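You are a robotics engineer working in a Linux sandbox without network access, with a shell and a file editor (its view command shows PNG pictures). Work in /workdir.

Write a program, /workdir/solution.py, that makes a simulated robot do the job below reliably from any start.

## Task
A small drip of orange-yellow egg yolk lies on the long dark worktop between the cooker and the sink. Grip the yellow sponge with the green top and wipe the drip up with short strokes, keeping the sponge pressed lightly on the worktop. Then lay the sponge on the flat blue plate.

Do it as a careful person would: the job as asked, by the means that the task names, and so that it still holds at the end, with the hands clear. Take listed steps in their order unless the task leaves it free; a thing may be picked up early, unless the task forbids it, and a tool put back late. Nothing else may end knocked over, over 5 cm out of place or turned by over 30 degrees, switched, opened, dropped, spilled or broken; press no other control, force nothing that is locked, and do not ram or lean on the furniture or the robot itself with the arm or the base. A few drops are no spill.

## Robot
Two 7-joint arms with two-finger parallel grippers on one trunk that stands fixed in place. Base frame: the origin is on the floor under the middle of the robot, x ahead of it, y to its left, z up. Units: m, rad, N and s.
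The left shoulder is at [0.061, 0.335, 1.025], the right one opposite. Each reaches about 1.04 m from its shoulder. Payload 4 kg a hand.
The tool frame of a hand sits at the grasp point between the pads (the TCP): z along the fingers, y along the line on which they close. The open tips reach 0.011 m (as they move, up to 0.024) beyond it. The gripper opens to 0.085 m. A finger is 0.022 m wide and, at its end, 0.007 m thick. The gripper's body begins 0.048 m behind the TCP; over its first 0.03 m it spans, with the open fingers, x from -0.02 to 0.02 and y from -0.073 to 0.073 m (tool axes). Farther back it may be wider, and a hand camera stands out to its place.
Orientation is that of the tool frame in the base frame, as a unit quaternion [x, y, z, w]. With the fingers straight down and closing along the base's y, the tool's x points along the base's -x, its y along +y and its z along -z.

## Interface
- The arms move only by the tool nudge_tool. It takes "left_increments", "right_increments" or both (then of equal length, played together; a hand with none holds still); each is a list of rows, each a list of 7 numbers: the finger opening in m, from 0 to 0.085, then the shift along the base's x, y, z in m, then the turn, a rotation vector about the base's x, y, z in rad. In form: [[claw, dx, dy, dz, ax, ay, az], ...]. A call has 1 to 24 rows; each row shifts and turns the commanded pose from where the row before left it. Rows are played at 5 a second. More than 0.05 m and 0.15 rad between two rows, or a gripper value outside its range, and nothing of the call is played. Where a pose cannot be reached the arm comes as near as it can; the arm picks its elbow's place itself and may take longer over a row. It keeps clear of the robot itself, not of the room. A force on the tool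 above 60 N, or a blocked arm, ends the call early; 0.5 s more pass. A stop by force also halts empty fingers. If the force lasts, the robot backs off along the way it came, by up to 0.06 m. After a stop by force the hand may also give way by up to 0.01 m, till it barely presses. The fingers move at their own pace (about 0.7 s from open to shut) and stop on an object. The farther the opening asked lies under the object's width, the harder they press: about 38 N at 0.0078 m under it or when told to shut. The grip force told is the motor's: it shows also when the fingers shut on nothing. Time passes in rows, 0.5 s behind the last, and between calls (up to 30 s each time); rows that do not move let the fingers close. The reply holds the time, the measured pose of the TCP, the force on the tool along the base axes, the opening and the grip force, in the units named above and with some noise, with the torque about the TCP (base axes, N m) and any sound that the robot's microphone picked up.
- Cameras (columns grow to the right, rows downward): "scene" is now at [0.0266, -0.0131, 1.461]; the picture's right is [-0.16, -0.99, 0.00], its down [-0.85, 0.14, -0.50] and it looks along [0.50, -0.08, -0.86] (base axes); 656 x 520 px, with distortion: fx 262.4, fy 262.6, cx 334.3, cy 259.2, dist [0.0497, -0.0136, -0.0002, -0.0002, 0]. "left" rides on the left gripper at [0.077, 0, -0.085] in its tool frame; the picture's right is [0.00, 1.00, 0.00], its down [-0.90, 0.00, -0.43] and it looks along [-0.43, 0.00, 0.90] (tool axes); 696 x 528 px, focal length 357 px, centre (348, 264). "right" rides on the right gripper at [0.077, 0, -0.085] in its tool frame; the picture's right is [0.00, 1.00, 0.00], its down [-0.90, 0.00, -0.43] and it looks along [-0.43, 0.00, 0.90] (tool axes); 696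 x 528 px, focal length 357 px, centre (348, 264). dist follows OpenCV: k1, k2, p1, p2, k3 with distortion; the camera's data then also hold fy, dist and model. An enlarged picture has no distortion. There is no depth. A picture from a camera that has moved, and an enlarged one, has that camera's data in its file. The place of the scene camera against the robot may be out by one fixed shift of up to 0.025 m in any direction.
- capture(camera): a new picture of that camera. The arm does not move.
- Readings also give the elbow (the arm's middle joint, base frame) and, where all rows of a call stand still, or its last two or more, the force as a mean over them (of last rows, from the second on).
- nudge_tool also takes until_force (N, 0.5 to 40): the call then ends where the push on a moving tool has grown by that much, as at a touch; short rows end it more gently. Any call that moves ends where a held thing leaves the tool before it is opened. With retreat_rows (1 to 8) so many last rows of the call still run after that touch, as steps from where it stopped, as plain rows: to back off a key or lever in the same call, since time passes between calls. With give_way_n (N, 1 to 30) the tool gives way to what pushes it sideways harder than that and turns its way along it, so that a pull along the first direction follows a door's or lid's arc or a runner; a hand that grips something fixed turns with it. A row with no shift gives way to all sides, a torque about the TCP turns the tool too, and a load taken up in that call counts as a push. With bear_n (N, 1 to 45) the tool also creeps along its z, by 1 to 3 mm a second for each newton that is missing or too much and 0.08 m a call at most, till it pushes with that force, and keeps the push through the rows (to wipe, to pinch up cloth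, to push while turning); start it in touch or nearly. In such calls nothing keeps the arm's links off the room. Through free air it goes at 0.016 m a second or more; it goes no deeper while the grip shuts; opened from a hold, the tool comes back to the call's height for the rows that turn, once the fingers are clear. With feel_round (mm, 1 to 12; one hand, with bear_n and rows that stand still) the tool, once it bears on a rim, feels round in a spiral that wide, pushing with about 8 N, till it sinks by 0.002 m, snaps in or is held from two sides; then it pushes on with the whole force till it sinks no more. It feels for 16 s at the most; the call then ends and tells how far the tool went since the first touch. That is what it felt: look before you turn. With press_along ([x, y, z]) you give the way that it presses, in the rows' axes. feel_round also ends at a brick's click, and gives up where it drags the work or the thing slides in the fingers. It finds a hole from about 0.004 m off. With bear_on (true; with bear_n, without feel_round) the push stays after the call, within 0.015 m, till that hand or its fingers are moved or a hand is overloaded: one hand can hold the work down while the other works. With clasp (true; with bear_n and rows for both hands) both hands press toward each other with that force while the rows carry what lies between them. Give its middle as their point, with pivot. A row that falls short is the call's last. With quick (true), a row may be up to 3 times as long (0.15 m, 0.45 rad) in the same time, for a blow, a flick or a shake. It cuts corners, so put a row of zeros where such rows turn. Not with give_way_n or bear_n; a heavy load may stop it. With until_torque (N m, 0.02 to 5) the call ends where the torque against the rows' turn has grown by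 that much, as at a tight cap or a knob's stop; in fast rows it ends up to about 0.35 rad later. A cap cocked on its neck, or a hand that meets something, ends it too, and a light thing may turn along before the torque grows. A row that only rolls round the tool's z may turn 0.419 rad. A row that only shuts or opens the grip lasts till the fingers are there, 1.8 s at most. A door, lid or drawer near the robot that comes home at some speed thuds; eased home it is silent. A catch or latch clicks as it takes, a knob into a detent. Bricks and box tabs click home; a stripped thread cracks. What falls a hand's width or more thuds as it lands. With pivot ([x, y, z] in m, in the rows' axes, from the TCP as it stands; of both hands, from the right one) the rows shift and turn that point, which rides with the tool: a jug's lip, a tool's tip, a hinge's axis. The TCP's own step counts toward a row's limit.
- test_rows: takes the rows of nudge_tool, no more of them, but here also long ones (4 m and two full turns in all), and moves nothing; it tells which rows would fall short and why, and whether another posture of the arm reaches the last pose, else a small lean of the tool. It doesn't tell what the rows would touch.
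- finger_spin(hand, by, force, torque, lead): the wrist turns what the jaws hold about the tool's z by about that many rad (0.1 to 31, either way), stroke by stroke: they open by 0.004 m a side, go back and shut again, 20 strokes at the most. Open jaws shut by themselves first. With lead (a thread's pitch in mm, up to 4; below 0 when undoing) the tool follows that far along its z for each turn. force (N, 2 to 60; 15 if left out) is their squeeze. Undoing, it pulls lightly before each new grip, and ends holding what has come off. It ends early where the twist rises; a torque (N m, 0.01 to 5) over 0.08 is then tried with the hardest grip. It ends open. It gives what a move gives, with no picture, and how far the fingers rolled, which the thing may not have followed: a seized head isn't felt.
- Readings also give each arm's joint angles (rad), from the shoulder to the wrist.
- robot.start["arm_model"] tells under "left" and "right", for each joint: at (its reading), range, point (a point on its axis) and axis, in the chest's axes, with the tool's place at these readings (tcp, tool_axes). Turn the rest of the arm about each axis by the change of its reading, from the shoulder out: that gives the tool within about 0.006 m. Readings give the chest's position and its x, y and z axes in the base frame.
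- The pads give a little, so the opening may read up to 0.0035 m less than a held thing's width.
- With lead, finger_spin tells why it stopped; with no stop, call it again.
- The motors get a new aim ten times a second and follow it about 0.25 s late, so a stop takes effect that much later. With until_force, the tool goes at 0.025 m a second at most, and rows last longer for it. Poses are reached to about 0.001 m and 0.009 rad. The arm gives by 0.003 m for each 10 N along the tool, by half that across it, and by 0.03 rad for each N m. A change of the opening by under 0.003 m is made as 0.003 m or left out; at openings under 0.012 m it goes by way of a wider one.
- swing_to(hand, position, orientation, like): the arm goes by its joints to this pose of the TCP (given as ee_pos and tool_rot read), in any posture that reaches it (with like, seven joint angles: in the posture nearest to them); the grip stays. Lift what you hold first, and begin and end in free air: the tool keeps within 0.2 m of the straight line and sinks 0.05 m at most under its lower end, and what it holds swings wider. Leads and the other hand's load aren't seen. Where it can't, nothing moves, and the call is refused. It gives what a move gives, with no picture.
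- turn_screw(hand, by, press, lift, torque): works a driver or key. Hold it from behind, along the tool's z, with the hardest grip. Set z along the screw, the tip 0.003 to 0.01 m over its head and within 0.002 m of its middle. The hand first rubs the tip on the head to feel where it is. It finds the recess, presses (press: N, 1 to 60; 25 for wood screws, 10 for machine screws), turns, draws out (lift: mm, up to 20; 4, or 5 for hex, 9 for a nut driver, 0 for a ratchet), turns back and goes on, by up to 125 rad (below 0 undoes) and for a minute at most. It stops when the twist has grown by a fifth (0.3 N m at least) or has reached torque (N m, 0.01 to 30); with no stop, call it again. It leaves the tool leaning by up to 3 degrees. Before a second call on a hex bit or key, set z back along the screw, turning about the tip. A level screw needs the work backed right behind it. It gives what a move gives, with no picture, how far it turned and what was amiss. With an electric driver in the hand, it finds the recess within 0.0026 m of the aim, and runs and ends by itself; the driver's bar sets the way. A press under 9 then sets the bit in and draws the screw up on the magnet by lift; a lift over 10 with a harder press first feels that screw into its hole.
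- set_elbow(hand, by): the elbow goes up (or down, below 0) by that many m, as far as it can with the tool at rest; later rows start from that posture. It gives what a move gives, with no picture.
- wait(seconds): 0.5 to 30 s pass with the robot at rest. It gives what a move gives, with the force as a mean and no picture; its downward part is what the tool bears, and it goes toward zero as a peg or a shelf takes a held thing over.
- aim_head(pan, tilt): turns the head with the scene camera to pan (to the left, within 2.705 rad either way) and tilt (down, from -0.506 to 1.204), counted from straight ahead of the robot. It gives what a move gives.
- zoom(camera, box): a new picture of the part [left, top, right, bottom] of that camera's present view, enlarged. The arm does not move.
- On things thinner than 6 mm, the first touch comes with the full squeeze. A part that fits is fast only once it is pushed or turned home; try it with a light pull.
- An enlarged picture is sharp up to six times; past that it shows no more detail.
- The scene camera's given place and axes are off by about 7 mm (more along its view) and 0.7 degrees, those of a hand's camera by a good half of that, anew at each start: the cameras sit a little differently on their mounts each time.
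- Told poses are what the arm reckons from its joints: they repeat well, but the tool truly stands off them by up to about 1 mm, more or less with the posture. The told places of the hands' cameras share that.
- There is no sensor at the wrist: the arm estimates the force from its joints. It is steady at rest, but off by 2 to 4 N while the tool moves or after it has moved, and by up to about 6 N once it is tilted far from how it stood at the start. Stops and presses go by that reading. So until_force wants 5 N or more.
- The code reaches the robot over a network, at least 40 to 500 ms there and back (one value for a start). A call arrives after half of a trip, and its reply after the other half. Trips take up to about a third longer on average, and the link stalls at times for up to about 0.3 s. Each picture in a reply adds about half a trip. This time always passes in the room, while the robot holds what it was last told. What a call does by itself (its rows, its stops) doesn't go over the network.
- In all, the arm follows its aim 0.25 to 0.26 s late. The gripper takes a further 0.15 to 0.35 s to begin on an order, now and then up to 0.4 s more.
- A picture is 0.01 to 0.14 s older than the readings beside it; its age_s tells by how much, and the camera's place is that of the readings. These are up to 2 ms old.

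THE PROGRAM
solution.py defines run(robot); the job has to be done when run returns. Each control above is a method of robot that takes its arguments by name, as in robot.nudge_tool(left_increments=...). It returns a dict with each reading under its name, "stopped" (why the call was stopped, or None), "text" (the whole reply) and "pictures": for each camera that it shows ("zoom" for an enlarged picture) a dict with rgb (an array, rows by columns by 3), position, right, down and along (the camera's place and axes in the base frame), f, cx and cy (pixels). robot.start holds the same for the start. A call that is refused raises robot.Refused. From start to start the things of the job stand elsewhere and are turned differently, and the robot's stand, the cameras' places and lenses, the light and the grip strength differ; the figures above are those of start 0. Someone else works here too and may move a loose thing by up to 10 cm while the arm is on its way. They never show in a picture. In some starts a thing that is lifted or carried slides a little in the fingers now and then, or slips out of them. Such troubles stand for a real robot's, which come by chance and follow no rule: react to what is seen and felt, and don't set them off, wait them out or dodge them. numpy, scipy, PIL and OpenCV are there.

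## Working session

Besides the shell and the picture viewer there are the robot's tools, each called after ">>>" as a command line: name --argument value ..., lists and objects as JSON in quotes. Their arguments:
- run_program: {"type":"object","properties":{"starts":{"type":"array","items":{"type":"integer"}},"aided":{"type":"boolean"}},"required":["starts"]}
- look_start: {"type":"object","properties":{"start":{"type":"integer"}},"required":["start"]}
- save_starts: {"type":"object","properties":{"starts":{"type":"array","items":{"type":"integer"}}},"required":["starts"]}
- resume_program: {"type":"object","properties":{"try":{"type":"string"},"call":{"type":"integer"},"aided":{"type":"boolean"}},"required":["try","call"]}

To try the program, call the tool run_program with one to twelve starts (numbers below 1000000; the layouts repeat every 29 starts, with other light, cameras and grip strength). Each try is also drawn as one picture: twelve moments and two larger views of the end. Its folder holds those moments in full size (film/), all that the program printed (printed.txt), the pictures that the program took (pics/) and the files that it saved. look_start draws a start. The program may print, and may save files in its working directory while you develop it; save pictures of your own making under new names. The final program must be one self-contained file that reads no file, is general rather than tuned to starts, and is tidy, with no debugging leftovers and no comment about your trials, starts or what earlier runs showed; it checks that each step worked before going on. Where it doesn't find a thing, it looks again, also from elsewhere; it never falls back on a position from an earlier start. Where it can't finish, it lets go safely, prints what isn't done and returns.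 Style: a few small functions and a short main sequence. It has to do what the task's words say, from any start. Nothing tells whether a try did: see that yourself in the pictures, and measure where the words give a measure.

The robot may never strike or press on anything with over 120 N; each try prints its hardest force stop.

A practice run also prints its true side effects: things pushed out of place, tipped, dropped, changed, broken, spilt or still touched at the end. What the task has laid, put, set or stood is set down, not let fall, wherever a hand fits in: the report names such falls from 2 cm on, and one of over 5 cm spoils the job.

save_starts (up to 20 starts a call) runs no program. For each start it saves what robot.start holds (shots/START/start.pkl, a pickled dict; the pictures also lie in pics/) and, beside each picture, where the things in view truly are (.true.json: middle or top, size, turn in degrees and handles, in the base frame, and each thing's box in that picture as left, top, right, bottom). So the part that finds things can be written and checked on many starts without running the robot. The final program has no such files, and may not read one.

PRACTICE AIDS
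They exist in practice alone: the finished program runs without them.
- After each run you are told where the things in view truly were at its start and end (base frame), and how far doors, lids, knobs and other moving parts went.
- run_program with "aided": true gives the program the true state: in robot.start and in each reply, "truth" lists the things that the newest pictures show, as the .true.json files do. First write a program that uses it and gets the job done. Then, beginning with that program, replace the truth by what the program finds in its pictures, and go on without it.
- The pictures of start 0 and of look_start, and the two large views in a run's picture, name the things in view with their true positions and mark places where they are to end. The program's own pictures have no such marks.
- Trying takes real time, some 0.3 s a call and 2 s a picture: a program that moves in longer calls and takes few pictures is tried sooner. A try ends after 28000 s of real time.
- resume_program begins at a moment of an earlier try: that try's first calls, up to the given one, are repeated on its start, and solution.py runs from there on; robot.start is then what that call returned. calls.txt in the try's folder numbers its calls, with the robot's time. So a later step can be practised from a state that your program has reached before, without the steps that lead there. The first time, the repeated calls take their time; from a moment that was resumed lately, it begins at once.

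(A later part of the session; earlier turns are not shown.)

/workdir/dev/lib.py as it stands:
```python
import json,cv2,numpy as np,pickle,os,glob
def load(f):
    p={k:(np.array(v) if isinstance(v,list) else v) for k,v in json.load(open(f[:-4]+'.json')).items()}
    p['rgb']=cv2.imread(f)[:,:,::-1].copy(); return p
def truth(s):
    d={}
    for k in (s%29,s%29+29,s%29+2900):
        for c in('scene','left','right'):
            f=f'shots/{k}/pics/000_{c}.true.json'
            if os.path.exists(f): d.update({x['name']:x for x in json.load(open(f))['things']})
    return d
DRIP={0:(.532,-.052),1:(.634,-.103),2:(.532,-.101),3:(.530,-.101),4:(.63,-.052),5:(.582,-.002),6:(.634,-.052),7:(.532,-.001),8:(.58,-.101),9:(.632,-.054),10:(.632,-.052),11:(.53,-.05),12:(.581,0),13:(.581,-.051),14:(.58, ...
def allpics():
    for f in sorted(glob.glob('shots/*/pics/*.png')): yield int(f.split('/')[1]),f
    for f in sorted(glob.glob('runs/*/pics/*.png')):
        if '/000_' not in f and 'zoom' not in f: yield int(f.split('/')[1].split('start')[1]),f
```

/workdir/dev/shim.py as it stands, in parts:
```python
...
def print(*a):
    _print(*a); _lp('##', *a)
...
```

>>> run_program --starts '[725020,725000,725018,725013,725025,725021,725024,725022,725001,725009,725016,725027]'

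```text
start 725020: the program ran to its end; ended at 122 s after 59 calls; force stops 0; side effects: none; picture: runs/012_start725020/film.png
truly, at the start (base frame, m): sponge middle [0.49, -0.261, 0.93]; side plate middle [0.495, 0.167, 0.924], turned 2.0 degrees; egg middle [0.712, -0.188, 0.94], turned 101.0 degrees
truly, at the end (base frame, m): sponge middle [0.492, 0.165, 0.936]; side plate middle [0.495, 0.167, 0.924], turned 2.0 degrees; front right burner knob middle [0.5, 0.718, 0.901], turned to 0.0 degrees (shut 0.0, open 300.0); rear right burner knob middle [0.5, 0.807, 0.901], turned to 0.0 degrees (shut 0.0, open 300.0); mug middle [0.72, -0.45, 0.961], turned -120.0 degrees; mug middle [0.75, -0.57, 0.961], turned -145.0 degrees; dinner plate middle [0.765, 0.48, 0.926], turned -90.0 degrees; oven dial middle [0.489, 0.915, 0.899], turned to 0.0 degrees (shut 0.0, open 280.0); wide cabinet drawer middle [0.594, -0.353, 0.781], slid to 0.0 (shut 0.0, open 0.4); drawer cabinet top drawer middle [0.599, 0.349, 0.782], slid to 0.0 (shut 0.0, open 0.4)
truly, parts that move: wide cabinet drawer slides from 0 (shut) to 400 (open) mm: 0 at the start, 0 to 0 on the way, 0 at the end; front right burner knob turns from 0 (shut) to 300 (open) degrees: 0 at the start, 0 to 0 on the way, 0 at the end; drawer cabinet top drawer slides from 0 (shut) to 400 (open) mm: 0 at the start, 0 to 0 on the way, 0 at the end; rear right burner knob turns from 0 (shut) to 300 (open) degrees: 0 at the start, 0 to 0 on the way, 0 at the end; oven dial turns from 0 (shut) to 280 (open) degrees: 0 at the start, 0 to 0 on the way, 0 at the end; cane syrup bottle flip lid turns from 0 (shut) to 150 (open) degrees: -0 at the start, -0 to -0 on the way, -0 at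 the end; drawer cabinet middle drawer slides from 0 (shut) to 400 (open) mm: 0 at the start, 0 to 0 on the way, 0 at the end
The drip is wiped up.
The sponge lies on the plate.

start 725000: the program ran to its end; ended at 130 s after 60 calls; force stops 0; side effects: none; picture: runs/012_start725000/film.png
truly, at the start (base frame, m): sponge middle [0.466, -0.315, 0.93]; side plate middle [0.492, 0.141, 0.924], turned 6.0 degrees; bread slice middle [0.737, 0.117, 0.938]; wooden board middle [0.735, 0.05, 0.922], turned -90.0 degrees; bread slice middle [0.738, -0.016, 0.938]; egg middle [0.712, -0.238, 0.94], turned 101.0 degrees; drawer cabinet top drawer middle [0.598, 0.299, 0.782], slid to 0.0 (shut 0.0, open 0.4); pasta bowl middle [0.74, -0.23, 0.936], turned -90.0 degrees; turner middle [0.79, 0.265, 0.924], turned 180.0 degrees; egg middle [0.757, -0.249, 0.94], turned -110.0 degrees
truly, at the end (base frame, m): sponge middle [0.49, 0.142, 0.936]; side plate middle [0.492, 0.141, 0.924], turned 6.0 degrees; front right burner knob middle [0.5, 0.668, 0.901], turned to 0.0 degrees (shut 0.0, open 300.0); mug middle [0.72, -0.5, 0.961], turned -120.0 degrees; mug middle [0.75, -0.62, 0.961], turned -145.0 degrees; wide cabinet drawer middle [0.594, -0.403, 0.781], slid to 0.0 (shut 0.0, open 0.4); dinner plate middle [0.765, 0.43, 0.926], turned -90.0 degrees
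truly, parts that move: drawer cabinet top drawer slides from 0 (shut) to 400 (open) mm: 0 at the start, 0 to 0 on the way, 0 at the end; wide cabinet drawer slides from 0 (shut) to 400 (open) mm: 0 at the start, 0 to 0 on the way, 0 at the end; front right burner knob turns from 0 (shut) to 300 (open) degrees: 0 at the start, 0 to 0 on the way, 0 at the end; cane syrup bottle flip lid turns from 0 (shut) to 150 (open) degrees: -0 at the start, -0 to -0 on the way, -0 at the end; drawer cabinet middle drawer slides from 0 (shut) to 400 (open) mm: 0 at the start, 0 to 0 on the way, 0 at the end
The drip is wiped up.
The sponge lies on the plate.

start 725018: the program ran to its end; ended at 143 s after 68 calls; force stops 0; side effects: none; picture: runs/012_start725018/film.png
truly, at the start (base frame, m): sponge middle [0.634, -0.195, 0.93]; side plate middle [0.603, 0.144, 0.924], turned 6.0 degrees; bread slice middle [0.837, 0.117, 0.938]
truly, at the end (base frame, m): sponge middle [0.6, 0.141, 0.936]; side plate middle [0.603, 0.144, 0.924], turned 6.0 degrees; front right burner knob middle [0.6, 0.668, 0.901], turned to 0.0 degrees (shut 0.0, open 300.0); rear right burner knob middle [0.6, 0.757, 0.901], turned to 0.0 degrees (shut 0.0, open 300.0)
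truly, parts that move: front right burner knob turns from 0 (shut) to 300 (open) degrees: 0 at the start, 0 to 0 on the way, 0 at the end; rear right burner knob turns from 0 (shut) to 300 (open) degrees: 0 at the start, 0 to 0 on the way, 0 at the end; cane syrup bottle flip lid turns from 0 (shut) to 150 (open) degrees: -0 at the start, -0 to -0 on the way, -0 at the end; wide cabinet drawer slides from 0 (shut) to 400 (open) mm: 0 at the start, 0 to 0 on the way, 0 at the end; dial turns from 0 (shut) to 355 (open) degrees: 0 at the start, 0 to 0 on the way, 0 at the end; drawer cabinet top drawer slides from 0 (shut) to 400 (open) mm: 0 at the start, 0 to 0 on the way, 0 at the end; drawer cabinet middle drawer slides from 0 (shut) to 400 (open) mm: 0 at the start, 0 to 0 on the way, 0 at the end
The drip is wiped up.
The sponge lies on the plate.

start 725013: the program ran to its end; ended at 136 s after 58 calls; force stops 0; side effects: none; picture: runs/012_start725013/film.png
truly, at the start (base frame, m): sponge middle [0.516, -0.229, 0.93]; side plate middle [0.517, 0.158, 0.924], turned -63.0 degrees
truly, at the end (base frame, m): sponge middle [0.518, 0.161, 0.936]; side plate middle [0.517, 0.158, 0.924], turned -63.0 degrees; front right burner knob middle [0.55, 0.668, 0.901], turned to 0.0 degrees (shut 0.0, open 300.0); rear right burner knob middle [0.55, 0.757, 0.901], turned to 0.0 degrees (shut 0.0, open 300.0); mug middle [0.77, -0.5, 0.961], turned -120.0 degrees; mug middle [0.8, -0.62, 0.961], turned -145.0 degrees; wide cabinet drawer middle [0.644, -0.403, 0.781], slid to 0.0 (shut 0.0, open 0.4)
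truly, parts that move: wide cabinet drawer slides from 0 (shut) to 400 (open) mm: 0 at the start, 0 to 0 on the way, 0 at the end; front right burner knob turns from 0 (shut) to 300 (open) degrees: 0 at the start, 0 to 0 on the way, 0 at the end; rear right burner knob turns from 0 (shut) to 300 (open) degrees: 0 at the start, 0 to 0 on the way, 0 at the end; cane syrup bottle flip lid turns from 0 (shut) to 150 (open) degrees: -0 at the start, -0 to -0 on the way, -0 at the end; drawer cabinet top drawer slides from 0 (shut) to 400 (open) mm: 0 at the start, 0 to 0 on the way, 0 at the end; drawer cabinet middle drawer slides from 0 (shut) to 400 (open) mm: 0 at the start, 0 to 0 on the way, 0 at the end
The drip is wiped up.
The sponge lies on the plate.

start 725025: the program ran to its end; ended at 193 s after 93 calls; force stops 0; side effects: none; picture: runs/012_start725025/film.png
truly, at the start (base frame, m): sponge middle [0.556, -0.313, 0.93]; side plate middle [0.511, 0.421, 0.924], turned -108.0 degrees
truly, at the end (base frame, m): sponge middle [0.509, 0.42, 0.936]; side plate middle [0.511, 0.421, 0.924], turned -108.0 degrees; front right burner knob middle [0.55, 0.668, 0.901], turned to 0.0 degrees (shut 0.0, open 300.0); rear right burner knob middle [0.55, 0.757, 0.901], turned to 0.0 degrees (shut 0.0, open 300.0); oven dial middle [0.539, 0.865, 0.899], turned to 0.0 degrees (shut 0.0, open 280.0); mug middle [0.77, -0.5, 0.961], turned -120.0 degrees; mug middle [0.8, -0.62, 0.961], turned -145.0 degrees; wide cabinet drawer middle [0.644, -0.403, 0.781], slid to 0.0 (shut 0.0, open 0.4)
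truly, parts that move: wide cabinet drawer slides from 0 (shut) to 400 (open) mm: 0 at the start, 0 to 0 on the way, 0 at the end; front right burner knob turns from 0 (shut) to 300 (open) degrees: 0 at the start, 0 to 0 on the way, 0 at the end; rear right burner knob turns from 0 (shut) to 300 (open) degrees: 0 at the start, 0 to 0 on the way, 0 at the end; oven dial turns from 0 (shut) to 280 (open) degrees: 0 at the start, 0 to 0 on the way, 0 at the end; cane syrup bottle flip lid turns from 0 (shut) to 150 (open) degrees: -0 at the start, -0 to -0 on the way, -0 at the end; dial turns from 0 (shut) to 355 (open) degrees: 0 at the start, 0 to 0 on the way, 0 at the end; drawer cabinet top drawer slides from 0 (shut) to 400 (open) mm: 0 at the start, 0 to 0 on the way, 0 at the end; drawer cabinet middle drawer slides from 0 (shut) to 400 (open) mm: 0 at the start, 0 to 0 on the way, 0 at the end
Taking the job up again: the plate is beyond this hand's reach
The drip is wiped up.
The sponge lies on the plate.

start 725021: the program ran to its end; ended at 197 s after 85 calls; force stops 0; side effects: none; picture: runs/012_start725021/film.png
truly, at the start (base frame, m): sponge middle [0.627, -0.165, 0.93]; side plate middle [0.581, 0.315, 0.924], turned -104.0 degrees; egg middle [0.812, -0.238, 0.94], turned 101.0 degrees
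truly, at the end (base frame, m): sponge middle [0.577, 0.316, 0.936]; side plate middle [0.581, 0.315, 0.924], turned -104.0 degrees; front right burner knob middle [0.6, 0.668, 0.901], turned to 0.0 degrees (shut 0.0, open 300.0); rear right burner knob middle [0.6, 0.757, 0.901], turned to 0.0 degrees (shut 0.0, open 300.0); oven dial middle [0.589, 0.865, 0.899], turned to 0.0 degrees (shut 0.0, open 280.0)
truly, parts that move: wide cabinet drawer slides from 0 (shut) to 400 (open) mm: 0 at the start, 0 to 0 on the way, 0 at the end; front right burner knob turns from 0 (shut) to 300 (open) degrees: 0 at the start, 0 to 0 on the way, 0 at the end; rear right burner knob turns from 0 (shut) to 300 (open) degrees: 0 at the start, 0 to 0 on the way, 0 at the end; oven dial turns from 0 (shut) to 280 (open) degrees: 0 at the start, 0 to 0 on the way, 0 at the end; cane syrup bottle flip lid turns from 0 (shut) to 150 (open) degrees: -0 at the start, -0 to -0 on the way, -0 at the end; drawer cabinet top drawer slides from 0 (shut) to 400 (open) mm: 0 at the start, 0 to 0 on the way, 0 at the end; drawer cabinet middle drawer slides from 0 (shut) to 400 (open) mm: 0 at the start, 0 to 0 on the way, 0 at the end
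Taking the job up again: the plate is beyond this hand's reach
The drip is wiped up.
The sponge lies on the plate.

start 725024: the program ran to its end; ended at 145 s after 61 calls; force stops 0; side effects: none; picture: runs/012_start725024/film.png
truly, at the start (base frame, m): sponge middle [0.564, -0.189, 0.93]; side plate middle [0.482, 0.409, 0.924], turned 83.0 degrees; bread slice middle [0.737, 0.117, 0.938]; wooden board middle [0.735, 0.05, 0.922], turned -90.0 degrees; drawer cabinet top drawer middle [0.598, 0.299, 0.782], slid to 0.0 (shut 0.0, open 0.4); bread slice middle [0.738, -0.016, 0.938]; egg middle [0.712, -0.238, 0.94], turned 101.0 degrees; turner middle [0.79, 0.265, 0.924], turned 180.0 degrees
truly, at the end (base frame, m): sponge middle [0.478, 0.409, 0.936]; side plate middle [0.482, 0.409, 0.924], turned 83.0 degrees; front right burner knob middle [0.5, 0.668, 0.901], turned to 0.0 degrees (shut 0.0, open 300.0); rear right burner knob middle [0.5, 0.757, 0.901], turned to 0.0 degrees (shut 0.0, open 300.0); mug middle [0.72, -0.5, 0.961], turned -120.0 degrees; oven dial middle [0.489, 0.865, 0.899], turned to 0.0 degrees (shut 0.0, open 280.0); mug middle [0.75, -0.62, 0.961], turned -145.0 degrees; wide cabinet drawer middle [0.594, -0.403, 0.781], slid to 0.0 (shut 0.0, open 0.4); dinner plate middle [0.765, 0.43, 0.926], turned -90.0 degrees
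truly, parts that move: drawer cabinet top drawer slides from 0 (shut) to 400 (open) mm: 0 at the start, 0 to 0 on the way, 0 at the end; wide cabinet drawer slides from 0 (shut) to 400 (open) mm: 0 at the start, 0 to 0 on the way, 0 at the end; front right burner knob turns from 0 (shut) to 300 (open) degrees: 0 at the start, 0 to 0 on the way, 0 at the end; rear right burner knob turns from 0 (shut) to 300 (open) degrees: 0 at the start, 0 to 0 on the way, 0 at the end; oven dial turns from 0 (shut) to 280 (open) degrees: 0 at the start, 0 to 0 on the way, 0 at the end; cane syrup bottle flip lid turns from 0 (shut) to 150 (open) degrees: -0 at the start, -0 to -0 on the way, -0 at the end; dial turns from 0 (shut) to 355 (open) degrees: 0 at the start, 0 to 0 on the way, 0 at the end; drawer cabinet middle drawer slides from 0 (shut) to 400 (open) mm: 0 at the start, 0 to 0 on the way, 0 at the end
The drip is wiped up.
The sponge lies on the plate.

start 725022: the program ran to its end; ended at 122 s after 59 calls; force stops 0; side effects: none; picture: runs/012_start725022/film.png
truly, at the start (base frame, m): sponge middle [0.467, -0.138, 0.93]; side plate middle [0.495, 0.374, 0.924], turned -94.0 degrees; drawer cabinet top drawer middle [0.648, 0.299, 0.782], slid to 0.0 (shut 0.0, open 0.4); bread slice middle [0.787, 0.117, 0.938]
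truly, at the end (base frame, m): sponge middle [0.501, 0.376, 0.936]; side plate middle [0.495, 0.374, 0.924], turned -94.0 degrees; front right burner knob middle [0.55, 0.668, 0.901], turned to 0.0 degrees (shut 0.0, open 300.0); rear right burner knob middle [0.55, 0.757, 0.901], turned to 0.0 degrees (shut 0.0, open 300.0); oven dial middle [0.539, 0.865, 0.899], turned to 0.0 degrees (shut 0.0, open 280.0); mug middle [0.77, -0.5, 0.961], turned -120.0 degrees; wide cabinet drawer middle [0.644, -0.403, 0.781], slid to 0.0 (shut 0.0, open 0.4); mug middle [0.8, -0.62, 0.961], turned -145.0 degrees
truly, parts that move: drawer cabinet top drawer slides from 0 (shut) to 400 (open) mm: 0 at the start, 0 to 0 on the way, 0 at the end; wide cabinet drawer slides from 0 (shut) to 400 (open) mm: 0 at the start, 0 to 0 on the way, 0 at the end; front right burner knob turns from 0 (shut) to 300 (open) degrees: 0 at the start, 0 to 0 on the way, 0 at the end; rear right burner knob turns from 0 (shut) to 300 (open) degrees: 0 at the start, 0 to 0 on the way, 0 at the end; oven dial turns from 0 (shut) to 280 (open) degrees: 0 at the start, 0 to 0 on the way, 0 at the end; cane syrup bottle flip lid turns from 0 (shut) to 150 (open) degrees: -0 at the start, -0 to -0 on the way, -0 at the end; drawer cabinet middle drawer slides from 0 (shut) to 400 (open) mm: 0 at the start, 0 to 0 on the way, 0 at the end
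The drip is wiped up.
The sponge lies on the plate.

start 725001: the program ran to its end; ended at 171 s after 76 calls; force stops 0; side effects: none; picture: runs/012_start725001/film.png
truly, at the start (base frame, m): sponge middle [0.657, -0.3, 0.93]; side plate middle [0.603, 0.292, 0.924], turned -179.0 degrees
truly, at the end (base frame, m): sponge middle [0.607, 0.291, 0.936]; side plate middle [0.603, 0.292, 0.924], turned -179.0 degrees; front right burner knob middle [0.6, 0.618, 0.901], turned to 0.0 degrees (shut 0.0, open 300.0); rear right burner knob middle [0.6, 0.707, 0.901], turned to 0.0 degrees (shut 0.0, open 300.0); oven dial middle [0.589, 0.815, 0.899], turned to 0.0 degrees (shut 0.0, open 280.0)
truly, parts that move: front right burner knob turns from 0 (shut) to 300 (open) degrees: 0 at the start, 0 to 0 on the way, 0 at the end; rear right burner knob turns from 0 (shut) to 300 (open) degrees: 0 at the start, 0 to 0 on the way, 0 at the end; oven dial turns from 0 (shut) to 280 (open) degrees: 0 at the start, 0 to 0 on the way, 0 at the end; cane syrup bottle flip lid turns from 0 (shut) to 150 (open) degrees: -0 at the start, -0 to -0 on the way, -0 at the end; wide cabinet drawer slides from 0 (shut) to 400 (open) mm: 0 at the start, 0 to 0 on the way, 0 at the end; dial turns from 0 (shut) to 355 (open) degrees: 0 at the start, 0 to 0 on the way, 0 at the end; drawer cabinet top drawer slides from 0 (shut) to 400 (open) mm: 0 at the start, 0 to 0 on the way, 0 at the end; drawer cabinet middle drawer slides from 0 (shut) to 400 (open) mm: 0 at the start, 0 to 0 on the way, 0 at the end
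Taking the job up again: the plate is beyond this hand's reach
The drip is wiped up.
The sponge lies on the plate.

start 725009: the program ran to its end; ended at 142 s after 67 calls; force stops 0; side effects: none; picture: runs/012_start725009/film.png
truly, at the start (base frame, m): sponge middle [0.54, -0.266, 0.93]; side plate middle [0.577, 0.259, 0.924], turned 84.0 degrees; egg middle [0.812, -0.238, 0.94], turned 101.0 degrees
truly, at the end (base frame, m): sponge middle [0.583, 0.264, 0.936]; side plate middle [0.577, 0.259, 0.924], turned 84.0 degrees; front right burner knob middle [0.6, 0.668, 0.901], turned to 0.0 degrees (shut 0.0, open 300.0); rear right burner knob middle [0.6, 0.757, 0.901], turned to 0.0 degrees (shut 0.0, open 300.0)
truly, parts that move: front right burner knob turns from 0 (shut) to 300 (open) degrees: 0 at the start, 0 to 0 on the way, 0 at the end; rear right burner knob turns from 0 (shut) to 300 (open) degrees: 0 at the start, 0 to 0 on the way, 0 at the end; cane syrup bottle flip lid turns from 0 (shut) to 150 (open) degrees: -0 at the start, -0 to -0 on the way, -0 at the end; wide cabinet drawer slides from 0 (shut) to 400 (open) mm: 0 at the start, 0 to 0 on the way, 0 at the end; drawer cabinet top drawer slides from 0 (shut) to 400 (open) mm: 0 at the start, 0 to 0 on the way, 0 at the end; drawer cabinet middle drawer slides from 0 (shut) to 400 (open) mm: 0 at the start, 0 to 0 on the way, 0 at the end
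The drip is wiped up.
The sponge lies on the plate.

start 725016: the program ran to its end; ended at 134 s after 60 calls; force stops 0; side effects: none; picture: runs/012_start725016/film.png
truly, at the start (base frame, m): sponge middle [0.498, -0.151, 0.93]; side plate middle [0.503, 0.201, 0.924], turned 80.0 degrees; egg middle [0.762, -0.238, 0.94], turned 101.0 degrees; pasta bowl middle [0.79, -0.23, 0.936], turned -90.0 degrees; egg middle [0.808, -0.199, 0.94], turned -128.0 degrees; egg middle [0.807, -0.249, 0.94], turned -110.0 degrees
truly, at the end (base frame, m): sponge middle [0.504, 0.204, 0.936]; side plate middle [0.503, 0.201, 0.924], turned 80.0 degrees; front right burner knob middle [0.55, 0.668, 0.901], turned to 0.0 degrees (shut 0.0, open 300.0); rear right burner knob middle [0.55, 0.757, 0.901], turned to 0.0 degrees (shut 0.0, open 300.0); oven dial middle [0.539, 0.865, 0.899], turned to 0.0 degrees (shut 0.0, open 280.0); mug middle [0.77, -0.5, 0.961], turned -120.0 degrees; wide cabinet drawer middle [0.644, -0.403, 0.781], slid to 0.0 (shut 0.0, open 0.4); mug middle [0.8, -0.62, 0.961], turned -145.0 degrees
truly, parts that move: wide cabinet drawer slides from 0 (shut) to 400 (open) mm: 0 at the start, 0 to 0 on the way, 0 at the end; front right burner knob turns from 0 (shut) to 300 (open) degrees: 0 at the start, 0 to 0 on the way, 0 at the end; rear right burner knob turns from 0 (shut) to 300 (open) degrees: 0 at the start, 0 to 0 on the way, 0 at the end; oven dial turns from 0 (shut) to 280 (open) degrees: 0 at the start, 0 to 0 on the way, 0 at the end; cane syrup bottle flip lid turns from 0 (shut) to 150 (open) degrees: -0 at the start, -0 to -0 on the way, -0 at the end; drawer cabinet top drawer slides from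 0 (shut) to 400 (open) mm: 0 at the start, 0 to 0 on the way, 0 at the end; drawer cabinet middle drawer slides from 0 (shut) to 400 (open) mm: 0 at the start, 0 to 0 on the way, 0 at the end
The drip is wiped up.
The sponge lies on the plate.

start 725027: the program ran to its end; ended at 130 s after 60 calls; force stops 0; side effects: none; picture: runs/012_start725027/film.png
truly, at the start (base frame, m): sponge middle [0.495, -0.283, 0.93]; side plate middle [0.513, 0.284, 0.924], turned -10.0 degrees; egg middle [0.762, -0.188, 0.94], turned 101.0 degrees; pasta bowl middle [0.79, -0.18, 0.936], turned -90.0 degrees
truly, at the end (base frame, m): sponge middle [0.515, 0.288, 0.936]; side plate middle [0.513, 0.284, 0.924], turned -10.0 degrees; front right burner knob middle [0.55, 0.718, 0.901], turned to 0.0 degrees (shut 0.0, open 300.0); rear right burner knob middle [0.55, 0.807, 0.901], turned to 0.0 degrees (shut 0.0, open 300.0); mug middle [0.77, -0.45, 0.961], turned -120.0 degrees; mug middle [0.8, -0.57, 0.961], turned -145.0 degrees
truly, parts that move: wide cabinet drawer slides from 0 (shut) to 400 (open) mm: 0 at the start, 0 to 0 on the way, 0 at the end; front right burner knob turns from 0 (shut) to 300 (open) degrees: 0 at the start, 0 to 0 on the way, 0 at the end; rear right burner knob turns from 0 (shut) to 300 (open) degrees: 0 at the start, 0 to 0 on the way, 0 at the end; cane syrup bottle flip lid turns from 0 (shut) to 150 (open) degrees: -0 at the start, -0 to -0 on the way, -0 at the end; drawer cabinet top drawer slides from 0 (shut) to 400 (open) mm: 0 at the start, 0 to 0 on the way, 0 at the end; drawer cabinet middle drawer slides from 0 (shut) to 400 (open) mm: 0 at the start, 0 to 0 on the way, 0 at the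 end
The drip is wiped up.
The sponge lies on the plate.
```

```bash
cd /workdir && md5sum solution.py && cmp solution.py runs/012_start725027/solution.py; python3 dev/clean.py 012; python3 dev/specks.py 012
```

```text
7f5c5c970bd8206e5613536fa81b9793  solution.py
725000 spot [ 0.531 -0.052] inspections 3 yolk px [1748, 0, 0] [0, 0]
725001 spot [ 0.628 -0.099] inspections 3 yolk px [1708, 0, 0] [0, 0]
725009 spot [ 0.624 -0.05 ] inspections 4 yolk px [1910, 25, 0, 0] [0, 0]
725013 spot [ 0.583 -0.053] inspections 3 yolk px [1844, 0, 0] [0, 0]
725016 spot [ 0.578 -0.049] inspections 3 yolk px [1810, 0, 0] [0, 0]
725018 spot [ 0.628 -0.047] inspections 4 yolk px [1581, 68, 0, 0] [0, 0]
725020 spot [ 0.53  -0.005] inspections 3 yolk px [1672, 0, 0] [0, 0]
725021 spot [ 0.626 -0.056] inspections 4 yolk px [1600, 39, 0, 0] [0, 0]
725022 spot [ 0.581 -0.049] inspections 3 yolk px [1808, 0, 0] [0, 0]
725024 spot [ 0.529 -0.052] inspections 3 yolk px [1594, 0, 0] [0, 0]
725025 spot [ 0.576 -0.054] inspections 5 yolk px [1645, 27, 4, 0, 0] [0, 0]
725027 spot [0.584 0.003] inspections 3 yolk px [1870, 0, 0] [0, 0]
725009 25 [ 0.008 -0.035] [0.004 0.005]
725018 68 [0.012 0.039] [0.017 0.012]
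725021 39 [-0.009 -0.039] [0.021 0.013]
725025 27 [-0.012  0.044] [0.009 0.083]
725025 4 [-0.018 -0.035] [0.001 0.002]
```

```bash
cd /workdir && cat solution.py
```

```text
"""Wipe a drip of egg yolk off the worktop with the sponge, then lay the sponge on the blue plate.

The hands work leaning away from their shoulders: that lengthens their reach and makes their
cameras look straight down. A hand's pose is thus a point and a heading (the way it leans).
After any setback the sponge is set down and the job goes on from a fresh look; that is also
how the sponge changes hands when the hand that wiped cannot reach the plate.
"""
from contextlib import suppress

import cv2
import numpy as np
from scipy.spatial.transform import Rotation

WORKTOP = 0.914                        # height of the worktop
SPONGE = (0.09, 0.06, 0.032)           # length, width, thickness
PLATE_RADIUS, PLATE_FLOOR, PLATE_RIM = 0.1, 0.006, 0.02
RAISED_BY_PLATE = ((0.03, 0.08, 0.12, 0.15),          # a sponge this far from the plate's middle
                   (PLATE_FLOOR, 0.014, 0.01, 0.0))   # lies this much higher
GRIP_Z = WORKTOP + SPONGE[2]           # TCP height for a grip that leaves the sole free
LOWEST_Z = GRIP_Z - 0.008              # the fingertips come down to the worktop here
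CARRY_Z = GRIP_Z + 0.045
LOOK_Z = GRIP_Z + 0.11
PARK_Z = GRIP_Z + 0.18
LEAN = np.radians(30)
EASY_POSTURE = [-0.3, -0.2, 0.2, 1.9, 0.0, 0.9, 0.0]   # joint angles far from their stops
OPEN, SQUEEZE = 0.085, 0.047
HELD = 1.5                             # N of grip that tell a full hand from an empty one
PRESS = 5.0                            # N on the worktop while wiping
PRESS_GAIN = 0.0006                    # m deeper for each N that is lacking
SCRUB = 0.04, (0, 0, 0.018, 0, -0.018, 0)   # length of the strokes; how far aside each set runs
TOUCH_UP = 0.02, (0, 0, 0)             # the same for a stray speck, which may lie near other things
COVER = np.array([0.025, 0.012])       # yolk this near the sponge's middle lies well under it
ATTEMPTS = 10

GREEN = ((37, 50, 9), (80, 255, 140))     # bounds of hue, saturation and chroma
BLUE = ((102, 40, 12), (126, 190, 140))
ORANGE = ((8, 112, 62), (26, 255, 255))   # yolk, but wood and crust as well
YOLK = ((12, 152, 115), (26, 255, 255))
THIN_YOLK = ((8, 125, 72), (26, 255, 255))
MAP_CORNER, MAP_SIZE, MM = np.array([0.25, -0.8]), (600, 1600), 0.001


class Setback(Exception):
    """A step did not work; the job is taken up again with a fresh look."""


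def direction(heading):
    return np.array([np.cos(heading), np.sin(heading)])


def nearest_angle(angle, reference, period=2 * np.pi):
    return angle - period * np.round((angle - reference) / period)


# ---------------------------------------------------------------- seeing

def overhead(picture, z):
    """The picture as a map of the level plane at height z: hue, saturation and chroma for each mm."""
    lens = np.array([[picture["f"], 0, picture["cx"]],
                     [0, picture.get("fy", picture["f"]), picture["cy"]], [0, 0, 1]])
    rgb = np.ascontiguousarray(picture["rgb"])
    if picture.get("dist") is not None:
        rgb = cv2.undistort(rgb, lens, np.asarray(picture["dist"], float))
    axes = np.array([picture["right"], picture["down"], picture["along"]])
    plane = np.c_[[MM, 0, 0], [0, MM, 0], np.r_[MAP_CORNER, z] - picture["position"]]
    flat = cv2.warpPerspective(rgb, lens @ axes @ plane, MAP_SIZE,
                               flags=cv2.INTER_LINEAR | cv2.WARP_INVERSE_MAP)
    return np.dstack([cv2.cvtColor(flat, cv2.COLOR_RGB2HSV)[..., :2], np.ptp(flat, axis=2)])


def outlines(colours, colour, mend=cv2.MORPH_OPEN, size=5):
    """Outlines of the map's patches of that colour."""
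    mask = cv2.morphologyEx(cv2.inRange(colours, *colour), mend, np.ones((size, size), np.uint8))
    return cv2.findContours(mask, cv2.RETR_EXTERNAL, cv2.CHAIN_APPROX_NONE)[0]


def see_sponge(picture, z=GRIP_Z):
    """Middle and long-axis heading of the green top, taken to lie at height z, or None."""
    best, least = None, 0.5
    for outline in outlines(overhead(picture, z), GREEN):
        middle, (a, b), turn = cv2.minAreaRect(outline)
        misfit = (abs(max(a, b) * MM / SPONGE[0] - 1) + abs(min(a, b) * MM / SPONGE[1] - 1)
                  + 1 - cv2.contourArea(outline) / max(a * b, 1))
        if misfit < least:
            heading = np.radians(turn if a > b else turn + 90)
            best, least = (MAP_CORNER + MM * np.array(middle), heading), misfit
    return best


def see_plate(picture):
    """Middle of the plate-sized circle that is most blue inside and least outside, or None."""
    blue = cv2.inRange(overhead(picture, WORKTOP + PLATE_RIM), *BLUE).astype(np.float32) / 255
    beyond_rim = np.hypot(*np.mgrid[-115:116, -115:116]) - PLATE_RADIUS / MM
    inside, outside = abs(beyond_rim + 5) < 5, abs(beyond_rim - 5) < 5
    share = cv2.filter2D(blue, -1, inside / inside.sum() - outside / outside.sum(),
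                         borderType=cv2.BORDER_CONSTANT)
    _, best, _, middle = cv2.minMaxLoc(share)
    return MAP_CORNER + MM * np.array(middle) if best > 0.2 else None


def orange_patches(picture, colour, widest):
    """For each small orange patch, its points of that colour, but for the sponge's own sides."""
    colours = overhead(picture, WORKTOP)
    matching = cv2.inRange(colours, *colour)
    for top in outlines(colours, GREEN, size=15):
        cv2.drawContours(matching, [cv2.convexHull(top)], 0, 0, cv2.FILLED)
        cv2.drawContours(matching, [cv2.convexHull(top)], 0, 0, 16)
    for outline in outlines(colours, ORANGE, cv2.MORPH_CLOSE, 13):
        x, y, w, h = cv2.boundingRect(outline)
        if max(w, h) * MM < widest and x + w < MAP_SIZE[0]:
            yield MAP_CORNER + MM * (np.argwhere(matching[y:y + h, x:x + w])[:, ::-1] + (x, y))


def see_drip(picture):
    """Middle of the largest patch of yolk, or None."""
    drip = max(orange_patches(picture, YOLK, 0.08), key=len, default=[])
    return (drip.min(axis=0) + drip.max(axis=0)) / 2 if len(drip) > 150 else None


def see_yolk(picture, spot):
    """The points of all the yolk around the spot, down to single specks."""
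    points = np.vstack([np.empty((0, 2)), *orange_patches(picture, THIN_YOLK, 0.11)])
    return points[np.linalg.norm(points - spot, axis=1) < 0.085]


# ---------------------------------------------------------------- moving

def tool_turn(heading):
    """Orientation of a tool that leans toward that heading, its camera on top."""
    return Rotation.from_euler("ZYX", [heading, -LEAN, np.pi])


class Hand:
    """One arm, with its gripper, its camera and its newest readings."""

    def __init__(self, robot, side):
        self.robot, self.side, self.reply, self.claw = robot, side, robot.start, OPEN
        self.outward = 1 if side == "left" else -1
        model = robot.start["arm_model"][side]
        shoulder, elbow, wrist = np.array(model["point"])[[1, 3, 5]]
        self.shoulder = shoulder + robot.start["chest position"]
        self.span = np.linalg.norm(elbow - shoulder) + np.linalg.norm(wrist - elbow) - 0.025
        self.length = np.linalg.norm(model["tcp"] - wrist)

    def read(self, name):
        return np.array(self.reply[f"{self.side}_{name}"])

    def pose(self):
        """The TCP's place and the tool's heading."""
        closing = Rotation.from_quat(self.read("tool_rot")).apply([0, 1, 0])
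        return self.read("ee_pos"), np.arctan2(closing[0], -closing[1])

    def bearing(self, xy):
        return np.arctan2(xy[1] - self.shoulder[1], xy[0] - self.shoulder[0])

    def spare_reach(self, xy, heading=None):
        """How much farther the arm could stretch with the tool at xy; below 0 it falls short."""
        bearing = self.bearing(xy)
        heading = bearing if heading is None else nearest_angle(heading, bearing, np.pi)
        wrist = np.r_[xy, CARRY_Z] - tool_turn(heading).apply([0, 0, self.length])
        return self.span - np.linalg.norm(wrist - self.shoulder)

    def look(self):
        return self.robot.capture(camera=self.side)["pictures"][self.side]

    def play(self, steps, **options):
        """Play steps (a shift, maybe with a turn); True if they ended at an awaited touch."""
        rows = [[self.claw, *map(float, step), 0.0, 0.0, 0.0][:7] for step in steps]
        for first in range(0, len(rows), 24):
            increments = {f"{self.side}_increments": rows[first:first + 24]}
            self.reply = self.robot.nudge_tool(**increments, **options)
            stopped = self.reply["stopped"]
            if stopped and options and "as much as was asked" in stopped:
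                return True
            if stopped:
                raise Setback(f"the {self.side} hand {stopped}")
        return False

    def go(self, xy, z, heading=None):
        """Move in a straight line, turning the way that keeps the wrist off its stop."""
        (start, now), target = self.pose(), np.r_[xy, z]
        wound = -self.outward * self.read("joint angles")[6]
        now = nearest_angle(now, self.bearing(start) + wound)
        heading = now if heading is None else nearest_angle(heading, self.bearing(target))
        offset = (tool_turn(now).inv() * Rotation.from_quat(self.read("tool_rot"))).as_rotvec()
        angle = np.hypot(heading - now, np.linalg.norm(offset))
        count = int(max(np.linalg.norm(target - start) / 0.03, angle / 0.12)) + 1
        turns = [tool_turn(now + t * (heading - now)) * Rotation.from_rotvec((1 - t) * offset)
                 for t in np.linspace(0, 1, count + 1)]
        self.play([[*(target - start) / count, *(b * a.inv()).as_rotvec()]
                   for a, b in zip(turns, turns[1:])])
        if np.linalg.norm(self.read("ee_pos") - target) > 0.012:
            raise Setback(f"the {self.side} hand fell short of {target.round(3)}")

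    def rise(self, z):
        place = self.read("ee_pos")
        if place[2] < z - 0.005:
            self.go(place[:2], z)

    def lower(self, z):
        """Go down gently to z at the lowest; True if something was touched on the way."""
        depth, unloaded = self.read("ee_pos")[2] - z, self.read("contact_force")[2]
        count = int(abs(depth) / 0.004) + 1
        stopped = self.play([[0, 0, -depth / count]] * count, until_force=5)
        return stopped or self.read("contact_force")[2] - unloaded > 3.5

    def grip(self, opening):
        self.claw = opening
        self.play([[0, 0, 0]] * 3)

    def holds(self):
        """Whether the shut fingers press on something; a weak reading is taken once more."""
        if self.claw < OPEN and self.read("finger_force") < HELD:
            self.reply = self.robot.wait(seconds=1.0)
        return self.claw < OPEN and self.read("finger_force") >= HELD

    def park(self):
        """Draw back and out to the side, clear of the work and the head's view; unwind there."""
        self.rise(CARRY_Z + 0.01)
        place, heading = self.pose()
        if place[2] < LOOK_Z - 0.005:
            self.go(place[:2] - 0.04 * direction(heading), LOOK_Z)
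        aside = [0.4, 0.55 * self.outward]
        if np.linalg.norm(place[:2] - aside) > 0.02:
            with suppress(Setback):
                self.go(aside, PARK_Z, self.bearing(aside))
        if abs(self.read("joint angles") - EASY_POSTURE).max() > 0.3:
            with suppress(self.robot.Refused):
                self.reply = self.robot.swing_to(
                    hand=self.side, position=[*aside, PARK_Z], like=EASY_POSTURE,
                    orientation=tool_turn(self.bearing(aside)).as_quat().tolist())


# ---------------------------------------------------------------- the steps

def views(robot, hands):
    """Pictures of the worktop from one place after another."""
    yield robot.capture(camera="scene")["pictures"]["scene"]
    for pan in (0.45, -0.45, 0.0):
        robot.aim_head(pan=pan, tilt=0.9)
        yield robot.capture(camera="scene")["pictures"]["scene"]
    for hand in hands:
        for x, y in ((0.48, 0.4), (0.52, 0.15), (0.5, -0.08)):
            hand.go([x, y * hand.outward], PARK_Z, 0.0)
            yield hand.look()
        hand.park()


def survey(robot, hands, seers):
    """Look until each named thing has been seen; return their places by name."""
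    found = dict.fromkeys(seers)
    for picture in views(robot, hands):
        found.update({name: see(picture) for name, see in seers.items() if found[name] is None})
        missing = [name for name, place in found.items() if place is None]
        if not missing:
            for hand in hands:
                hand.park()
            return found
    raise Setback("cannot see the " + " or the ".join(missing))


def choose_hand(hands, sponge, plate):
    """A hand that reaches the sponge well; of two such, the better one for the plate too."""
    def merit(hand):
        to_sponge = hand.spare_reach(*sponge)
        return min(to_sponge, 0.03), min(to_sponge, hand.spare_reach(plate))
    return max(hands, key=merit)


def locate_drip(hand, guess):
    """The drip's place, from straight above it or else from nearby."""
    for shift in ([-0.03, 0.0], [-0.08, 0.06 * hand.outward]):
        hand.go(guess + shift, LOOK_Z, 0.0)
        spot = see_drip(hand.look())
        if spot is not None:
            return spot
    raise Setback("the drip does not show from close by")


def sponge_offset(hand, picture):
    """Check that the sponge sits well in the hand; return its middle as seen from the TCP."""
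    place, heading = hand.pose()
    sponge = see_sponge(picture, place[2] - 0.005)
    if not hand.holds() or sponge is None:
        raise Setback("the sponge is not held properly")
    offset = sponge[0] - place[:2]
    if np.linalg.norm(offset) > 0.025 or abs(np.sin(sponge[1] - heading)) > 0.35:
        raise Setback("the sponge has slid in the fingers")
    return offset


def pick_up(hand, sponge, plate):
    """Grip the sponge across its width, looking again at each stage; return where it lay."""
    middle, heading = sponge[0], nearest_angle(sponge[1], hand.bearing(sponge[0]), np.pi)
    raised = np.interp(np.linalg.norm(middle - plate), *RAISED_BY_PLATE)
    hand.go(middle - 0.03 * direction(heading), LOOK_Z, heading)
    for _ in range(8):
        sponge = see_sponge(hand.look(), GRIP_Z + raised)
        if sponge is None:
            raise Setback("the sponge is not where it was")
        place, now = hand.pose()
        heading = nearest_angle(sponge[1], now, np.pi)
        aim = sponge[0] - 0.004 * direction(heading)
        miss = np.linalg.norm(aim - place[:2]) + 0.03 * abs(heading - now)
        if place[2] < GRIP_Z + raised + 0.01 and miss < 0.01:
            hand.grip(SQUEEZE)
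            hand.rise(CARRY_Z)
            sponge_offset(hand, hand.look())
            return aim, heading
        if abs(place[2] - CARRY_Z - raised) < 0.01 and miss < 0.006:
            hand.lower(GRIP_Z + raised)
        else:
            hand.rise(CARRY_Z + raised)
            hand.go(aim, CARRY_Z + raised, heading)
    raise Setback("the fingers did not get round the sponge")


def touch_down(hand, xy, heading):
    """Bring the held sponge down at xy; return the force reading with it still in the air."""
    unloaded = []
    for z in (CARRY_Z, CARRY_Z - 0.015):
        hand.go(xy, z, heading)
        unloaded.append(hand.read("contact_force")[2])
    if not hand.lower(LOWEST_Z):
        raise Setback("the sponge touched nothing on the way down")
    return np.mean(unloaded)


def scrub(hand, xy, stroke, lanes):
    """Short strokes over xy in lanes side by side, keeping up a light press."""
    unloaded = touch_down(hand, xy, 0.0)
    if hand.read("ee_pos")[2] > GRIP_Z + 0.02:
        raise Setback("the sponge does not come down on the worktop")
    there_and_back = [[sign * stroke / 4, 0, 0] for sign in (1, 1, -1, -1, -1, -1, 1, 1)]
    for shift in np.diff(lanes, prepend=0.0):
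        lack = PRESS - (hand.read("contact_force")[2] - unloaded)
        room = max(hand.read("ee_pos")[2] - LOWEST_Z - 0.003, 0)
        sink = np.clip(lack * PRESS_GAIN, -0.002, min(0.003, room))
        hand.play([[0, 0, -sink], [0, shift, 0]] + there_and_back * 2)
        if not hand.holds():
            raise Setback("the sponge came out of the fingers")
    hand.rise(CARRY_Z)


def inspect(hand, spot):
    """Look past the held sponge, from two sides if need be; return yolk and sponge offset."""
    for back, aside in ((0.055, 0.115), (0.095, 0.0)):
        hand.go(spot + [-back, aside * hand.outward], CARRY_Z, 0.0)
        picture = hand.look()
        yolk, offset = see_yolk(picture, spot), sponge_offset(hand, picture)
        if len(yolk):
            break
    return yolk, offset


def shift_to_cover(yolk, spot):
    """The least shift from the spot that brings the sponge over the bulk of the yolk."""
    if not len(yolk):
        return np.zeros(2)
    stray = yolk[np.linalg.norm(yolk - np.median(yolk, axis=0), axis=1).argmin()] - spot
    return stray - np.clip(stray, -COVER, COVER)


def wipe_up(hand, spot):
    """Wipe until no yolk shows, and once more for a film too thin to show; True if it ends clean."""
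    yolk, offset = inspect(hand, spot)
    for _ in range(8):
        looked_clean, shift = not len(yolk), shift_to_cover(yolk, spot)
        scrub(hand, spot + shift - offset, *(TOUCH_UP if shift.any() else SCRUB))
        yolk, offset = inspect(hand, spot)
        if looked_clean and not len(yolk):
            break
    return not len(yolk)


def lay_on_plate(hand, plate):
    """Set the sponge down in the middle of the plate, let go, and see that it lies there."""
    heading = hand.bearing(plate)
    aim = plate - 0.03 * direction(heading)
    for _ in range(5):
        if hand.spare_reach(plate) < 0:
            raise Setback("the plate is beyond this hand's reach")
        hand.go(aim, CARRY_Z, heading)
        picture = hand.look()
        plate = see_plate(picture)
        if plate is None:
            raise Setback("the plate is not where it was")
        aim = plate - sponge_offset(hand, picture)
        if np.linalg.norm(aim - hand.read("ee_pos")[:2]) < 0.01:
            break
    touch_down(hand, aim, heading)
    hand.grip(OPEN)
    hand.rise(CARRY_Z + 0.01)
    hand.go(aim - 0.04 * direction(heading), LOOK_Z)
    picture = hand.look()
    sponge, plate = see_sponge(picture, GRIP_Z + PLATE_FLOOR), see_plate(picture)
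    if sponge is None or plate is None or np.linalg.norm(sponge[0] - plate) > 0.03:
        raise Setback("the sponge does not lie in the middle of the plate")


def let_go(hand, rest):
    """Set down what the hand holds, at the free place `rest` if it can, open it and draw back."""
    regardless = suppress(Setback, hand.robot.Refused)
    with regardless:
        if rest is not None and hand.holds() and hand.spare_reach(*rest) > 0:
            hand.rise(CARRY_Z)
            hand.go(rest[0], CARRY_Z, nearest_angle(rest[1], hand.bearing(rest[0]), np.pi))
    with regardless:
        if hand.holds():
            hand.lower(LOWEST_Z)
    with regardless:
        if hand.claw < OPEN:
            hand.grip(OPEN)
    with regardless:
        hand.park()


def run(robot):
    hands = [Hand(robot, "right"), Hand(robot, "left")]
    spot, rest, wiped, laid = None, None, False, False
    for _ in range(ATTEMPTS):
        for hand in hands:
            let_go(hand, rest)
        try:
            seers = {"sponge": see_sponge, "plate": see_plate}
            seen = survey(robot, hands, seers if spot is not None else {**seers, "drip": see_drip})
            hand = choose_hand(hands, seen["sponge"], seen["plate"])
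            if spot is None:
                spot = locate_drip(hand, seen["drip"])
            found_at = pick_up(hand, seen["sponge"], seen["plate"])
            rest = rest or found_at
            wiped = wiped or wipe_up(hand, spot)
            rest = spot, 0.0                    # a place that both hands reach
            lay_on_plate(hand, seen["plate"])
            laid = True
            break
        except (Setback, robot.Refused) as trouble:
            print("Taking the job up again:", trouble)
    for hand in hands:
        let_go(hand, rest)
    print("The drip is wiped up." if wiped else "Not done: the drip is not wiped up.")
    print("The sponge lies on the plate." if laid else "Not done: the sponge is not on the plate.")
```

View /workdir/dev/m0.png

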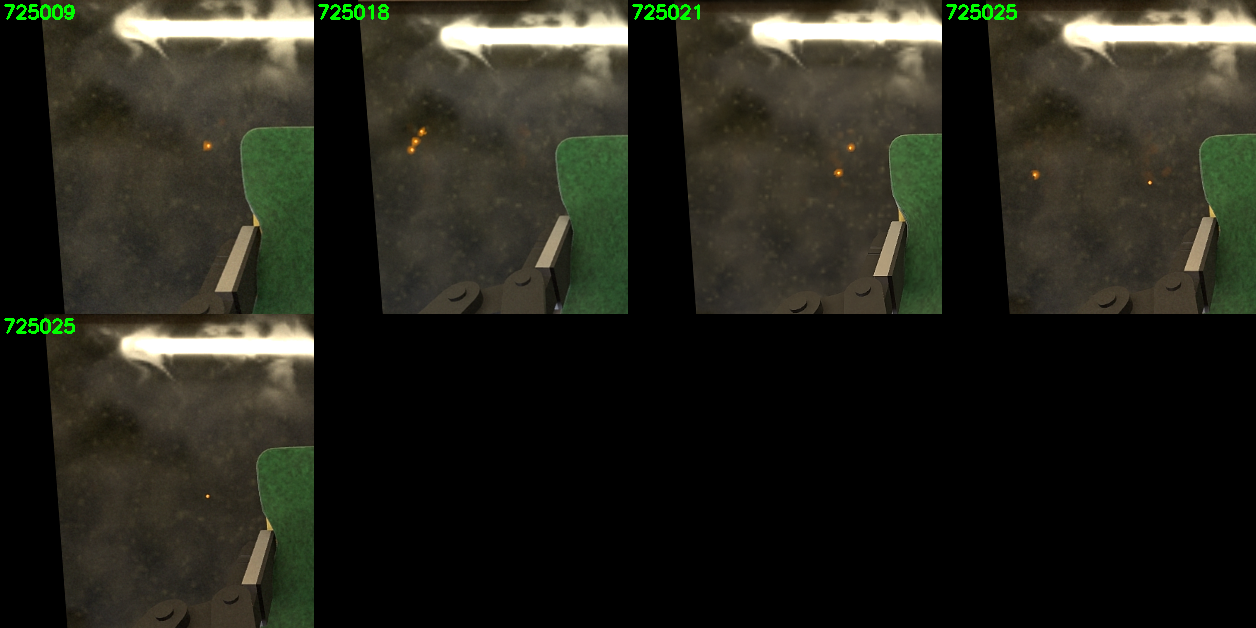

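```bash
cd /workdir && cat dev/wide.py; ls runs/ | tail -30; ls runs/012_start725025; for d in runs/012_*; do echo $d; cat $d/printed.txt; done
```

```text
import sys
from lib import *
from mont import mont
from src import *
def rgbmap(p,c,z,r=140):
    lens=np.array([[p['f'],0,p['cx']],[0,p['f'],p['cy']],[0,0,1]]); ax=np.array([p['right'],p['down'],p['along']]); k=0.001
    pl=np.c_[[0,-k,0],[-k,0,0],np.r_[c+r*.001,z]-p['position']]
    return cv2.warpPerspective(p['rgb'],lens@ax@pl,(int(2*r*.001/k),)*2,flags=cv2.INTER_LINEAR|cv2.WARP_INVERSE_MAP)[:,:,::-1].copy()
F=sorted(glob.glob(f'runs/{sys.argv[1]}/pics/*.png')); F=[f for f in F if '/000_' not in f and 'scene' not in f]
c=see_drip(load(F[0])); ims=[]
for f in F[5:]:
    im=np.clip(rgbmap(load(f),c,WORKTOP)*1.3,0,255).astype('u1'); cv2.putText(im,os.path.basename(f)[:3],(3,18),0,.6,(0,255,0),2); ims.append(im)
ims=ims[1:7]+ims[-2:]
cv2.imwrite('dev/m0.png',mont(ims,4))
009_start870014
010_start20
010_start21
010_start22
010_start23
010_start24
010_start25
010_start26
010_start27
010_start28
010_start435003
010_start435006
010_start435017
011_start20
011_start23
011_start28
011_start435003
011_start435006
012_start725000
012_start725001
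012_start725009
012_start725013
012_start725016
012_start725018
012_start725020
012_start725021
012_start725022
012_start725024
012_start725025
012_start725027
calls.txt
film
film.png
pics
printed.txt
solution.py
runs/012_start725000
The drip is wiped up.
The sponge lies on the plate.
runs/012_start725001
Taking the job up again: the plate is beyond this hand's reach
The drip is wiped up.
The sponge lies on the plate.
runs/012_start725009
The drip is wiped up.
The sponge lies on the plate.
runs/012_start725013
The drip is wiped up.
The sponge lies on the plate.
runs/012_start725016
The drip is wiped up.
The sponge lies on the plate.
runs/012_start725018
The drip is wiped up.
The sponge lies on the plate.
runs/012_start725020
The drip is wiped up.
The sponge lies on the plate.
runs/012_start725021
Taking the job up again: the plate is beyond this hand's reach
The drip is wiped up.
The sponge lies on the plate.
runs/012_start725022
The drip is wiped up.
The sponge lies on the plate.
runs/012_start725024
The drip is wiped up.
The sponge lies on the plate.
runs/012_start725025
Taking the job up again: the plate is beyond this hand's reach
The drip is wiped up.
The sponge lies on the plate.
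runs/012_start725027
The drip is wiped up.
The sponge lies on the plate.
```

```bash
cd /workdir && python3 dev/clean.py 012 >/dev/null && cp dev/m0.png dev/ba012.png && for s in 725025 725018 725021 725009; do python3 dev/wide.py 012_start$s && cp dev/m0.png dev/wide_$s.png; done; python3 - <<'E'
import cv2,numpy as np
ims=[cv2.imread(f'/workdir/dev/wide_{s}.png') for s in (725025,725018,725021,725009)]
print([i.shape for i in ims])
E
```

```text
[(560, 1120, 3), (560, 1120, 3), (560, 1120, 3), (560, 1120, 3)]
```

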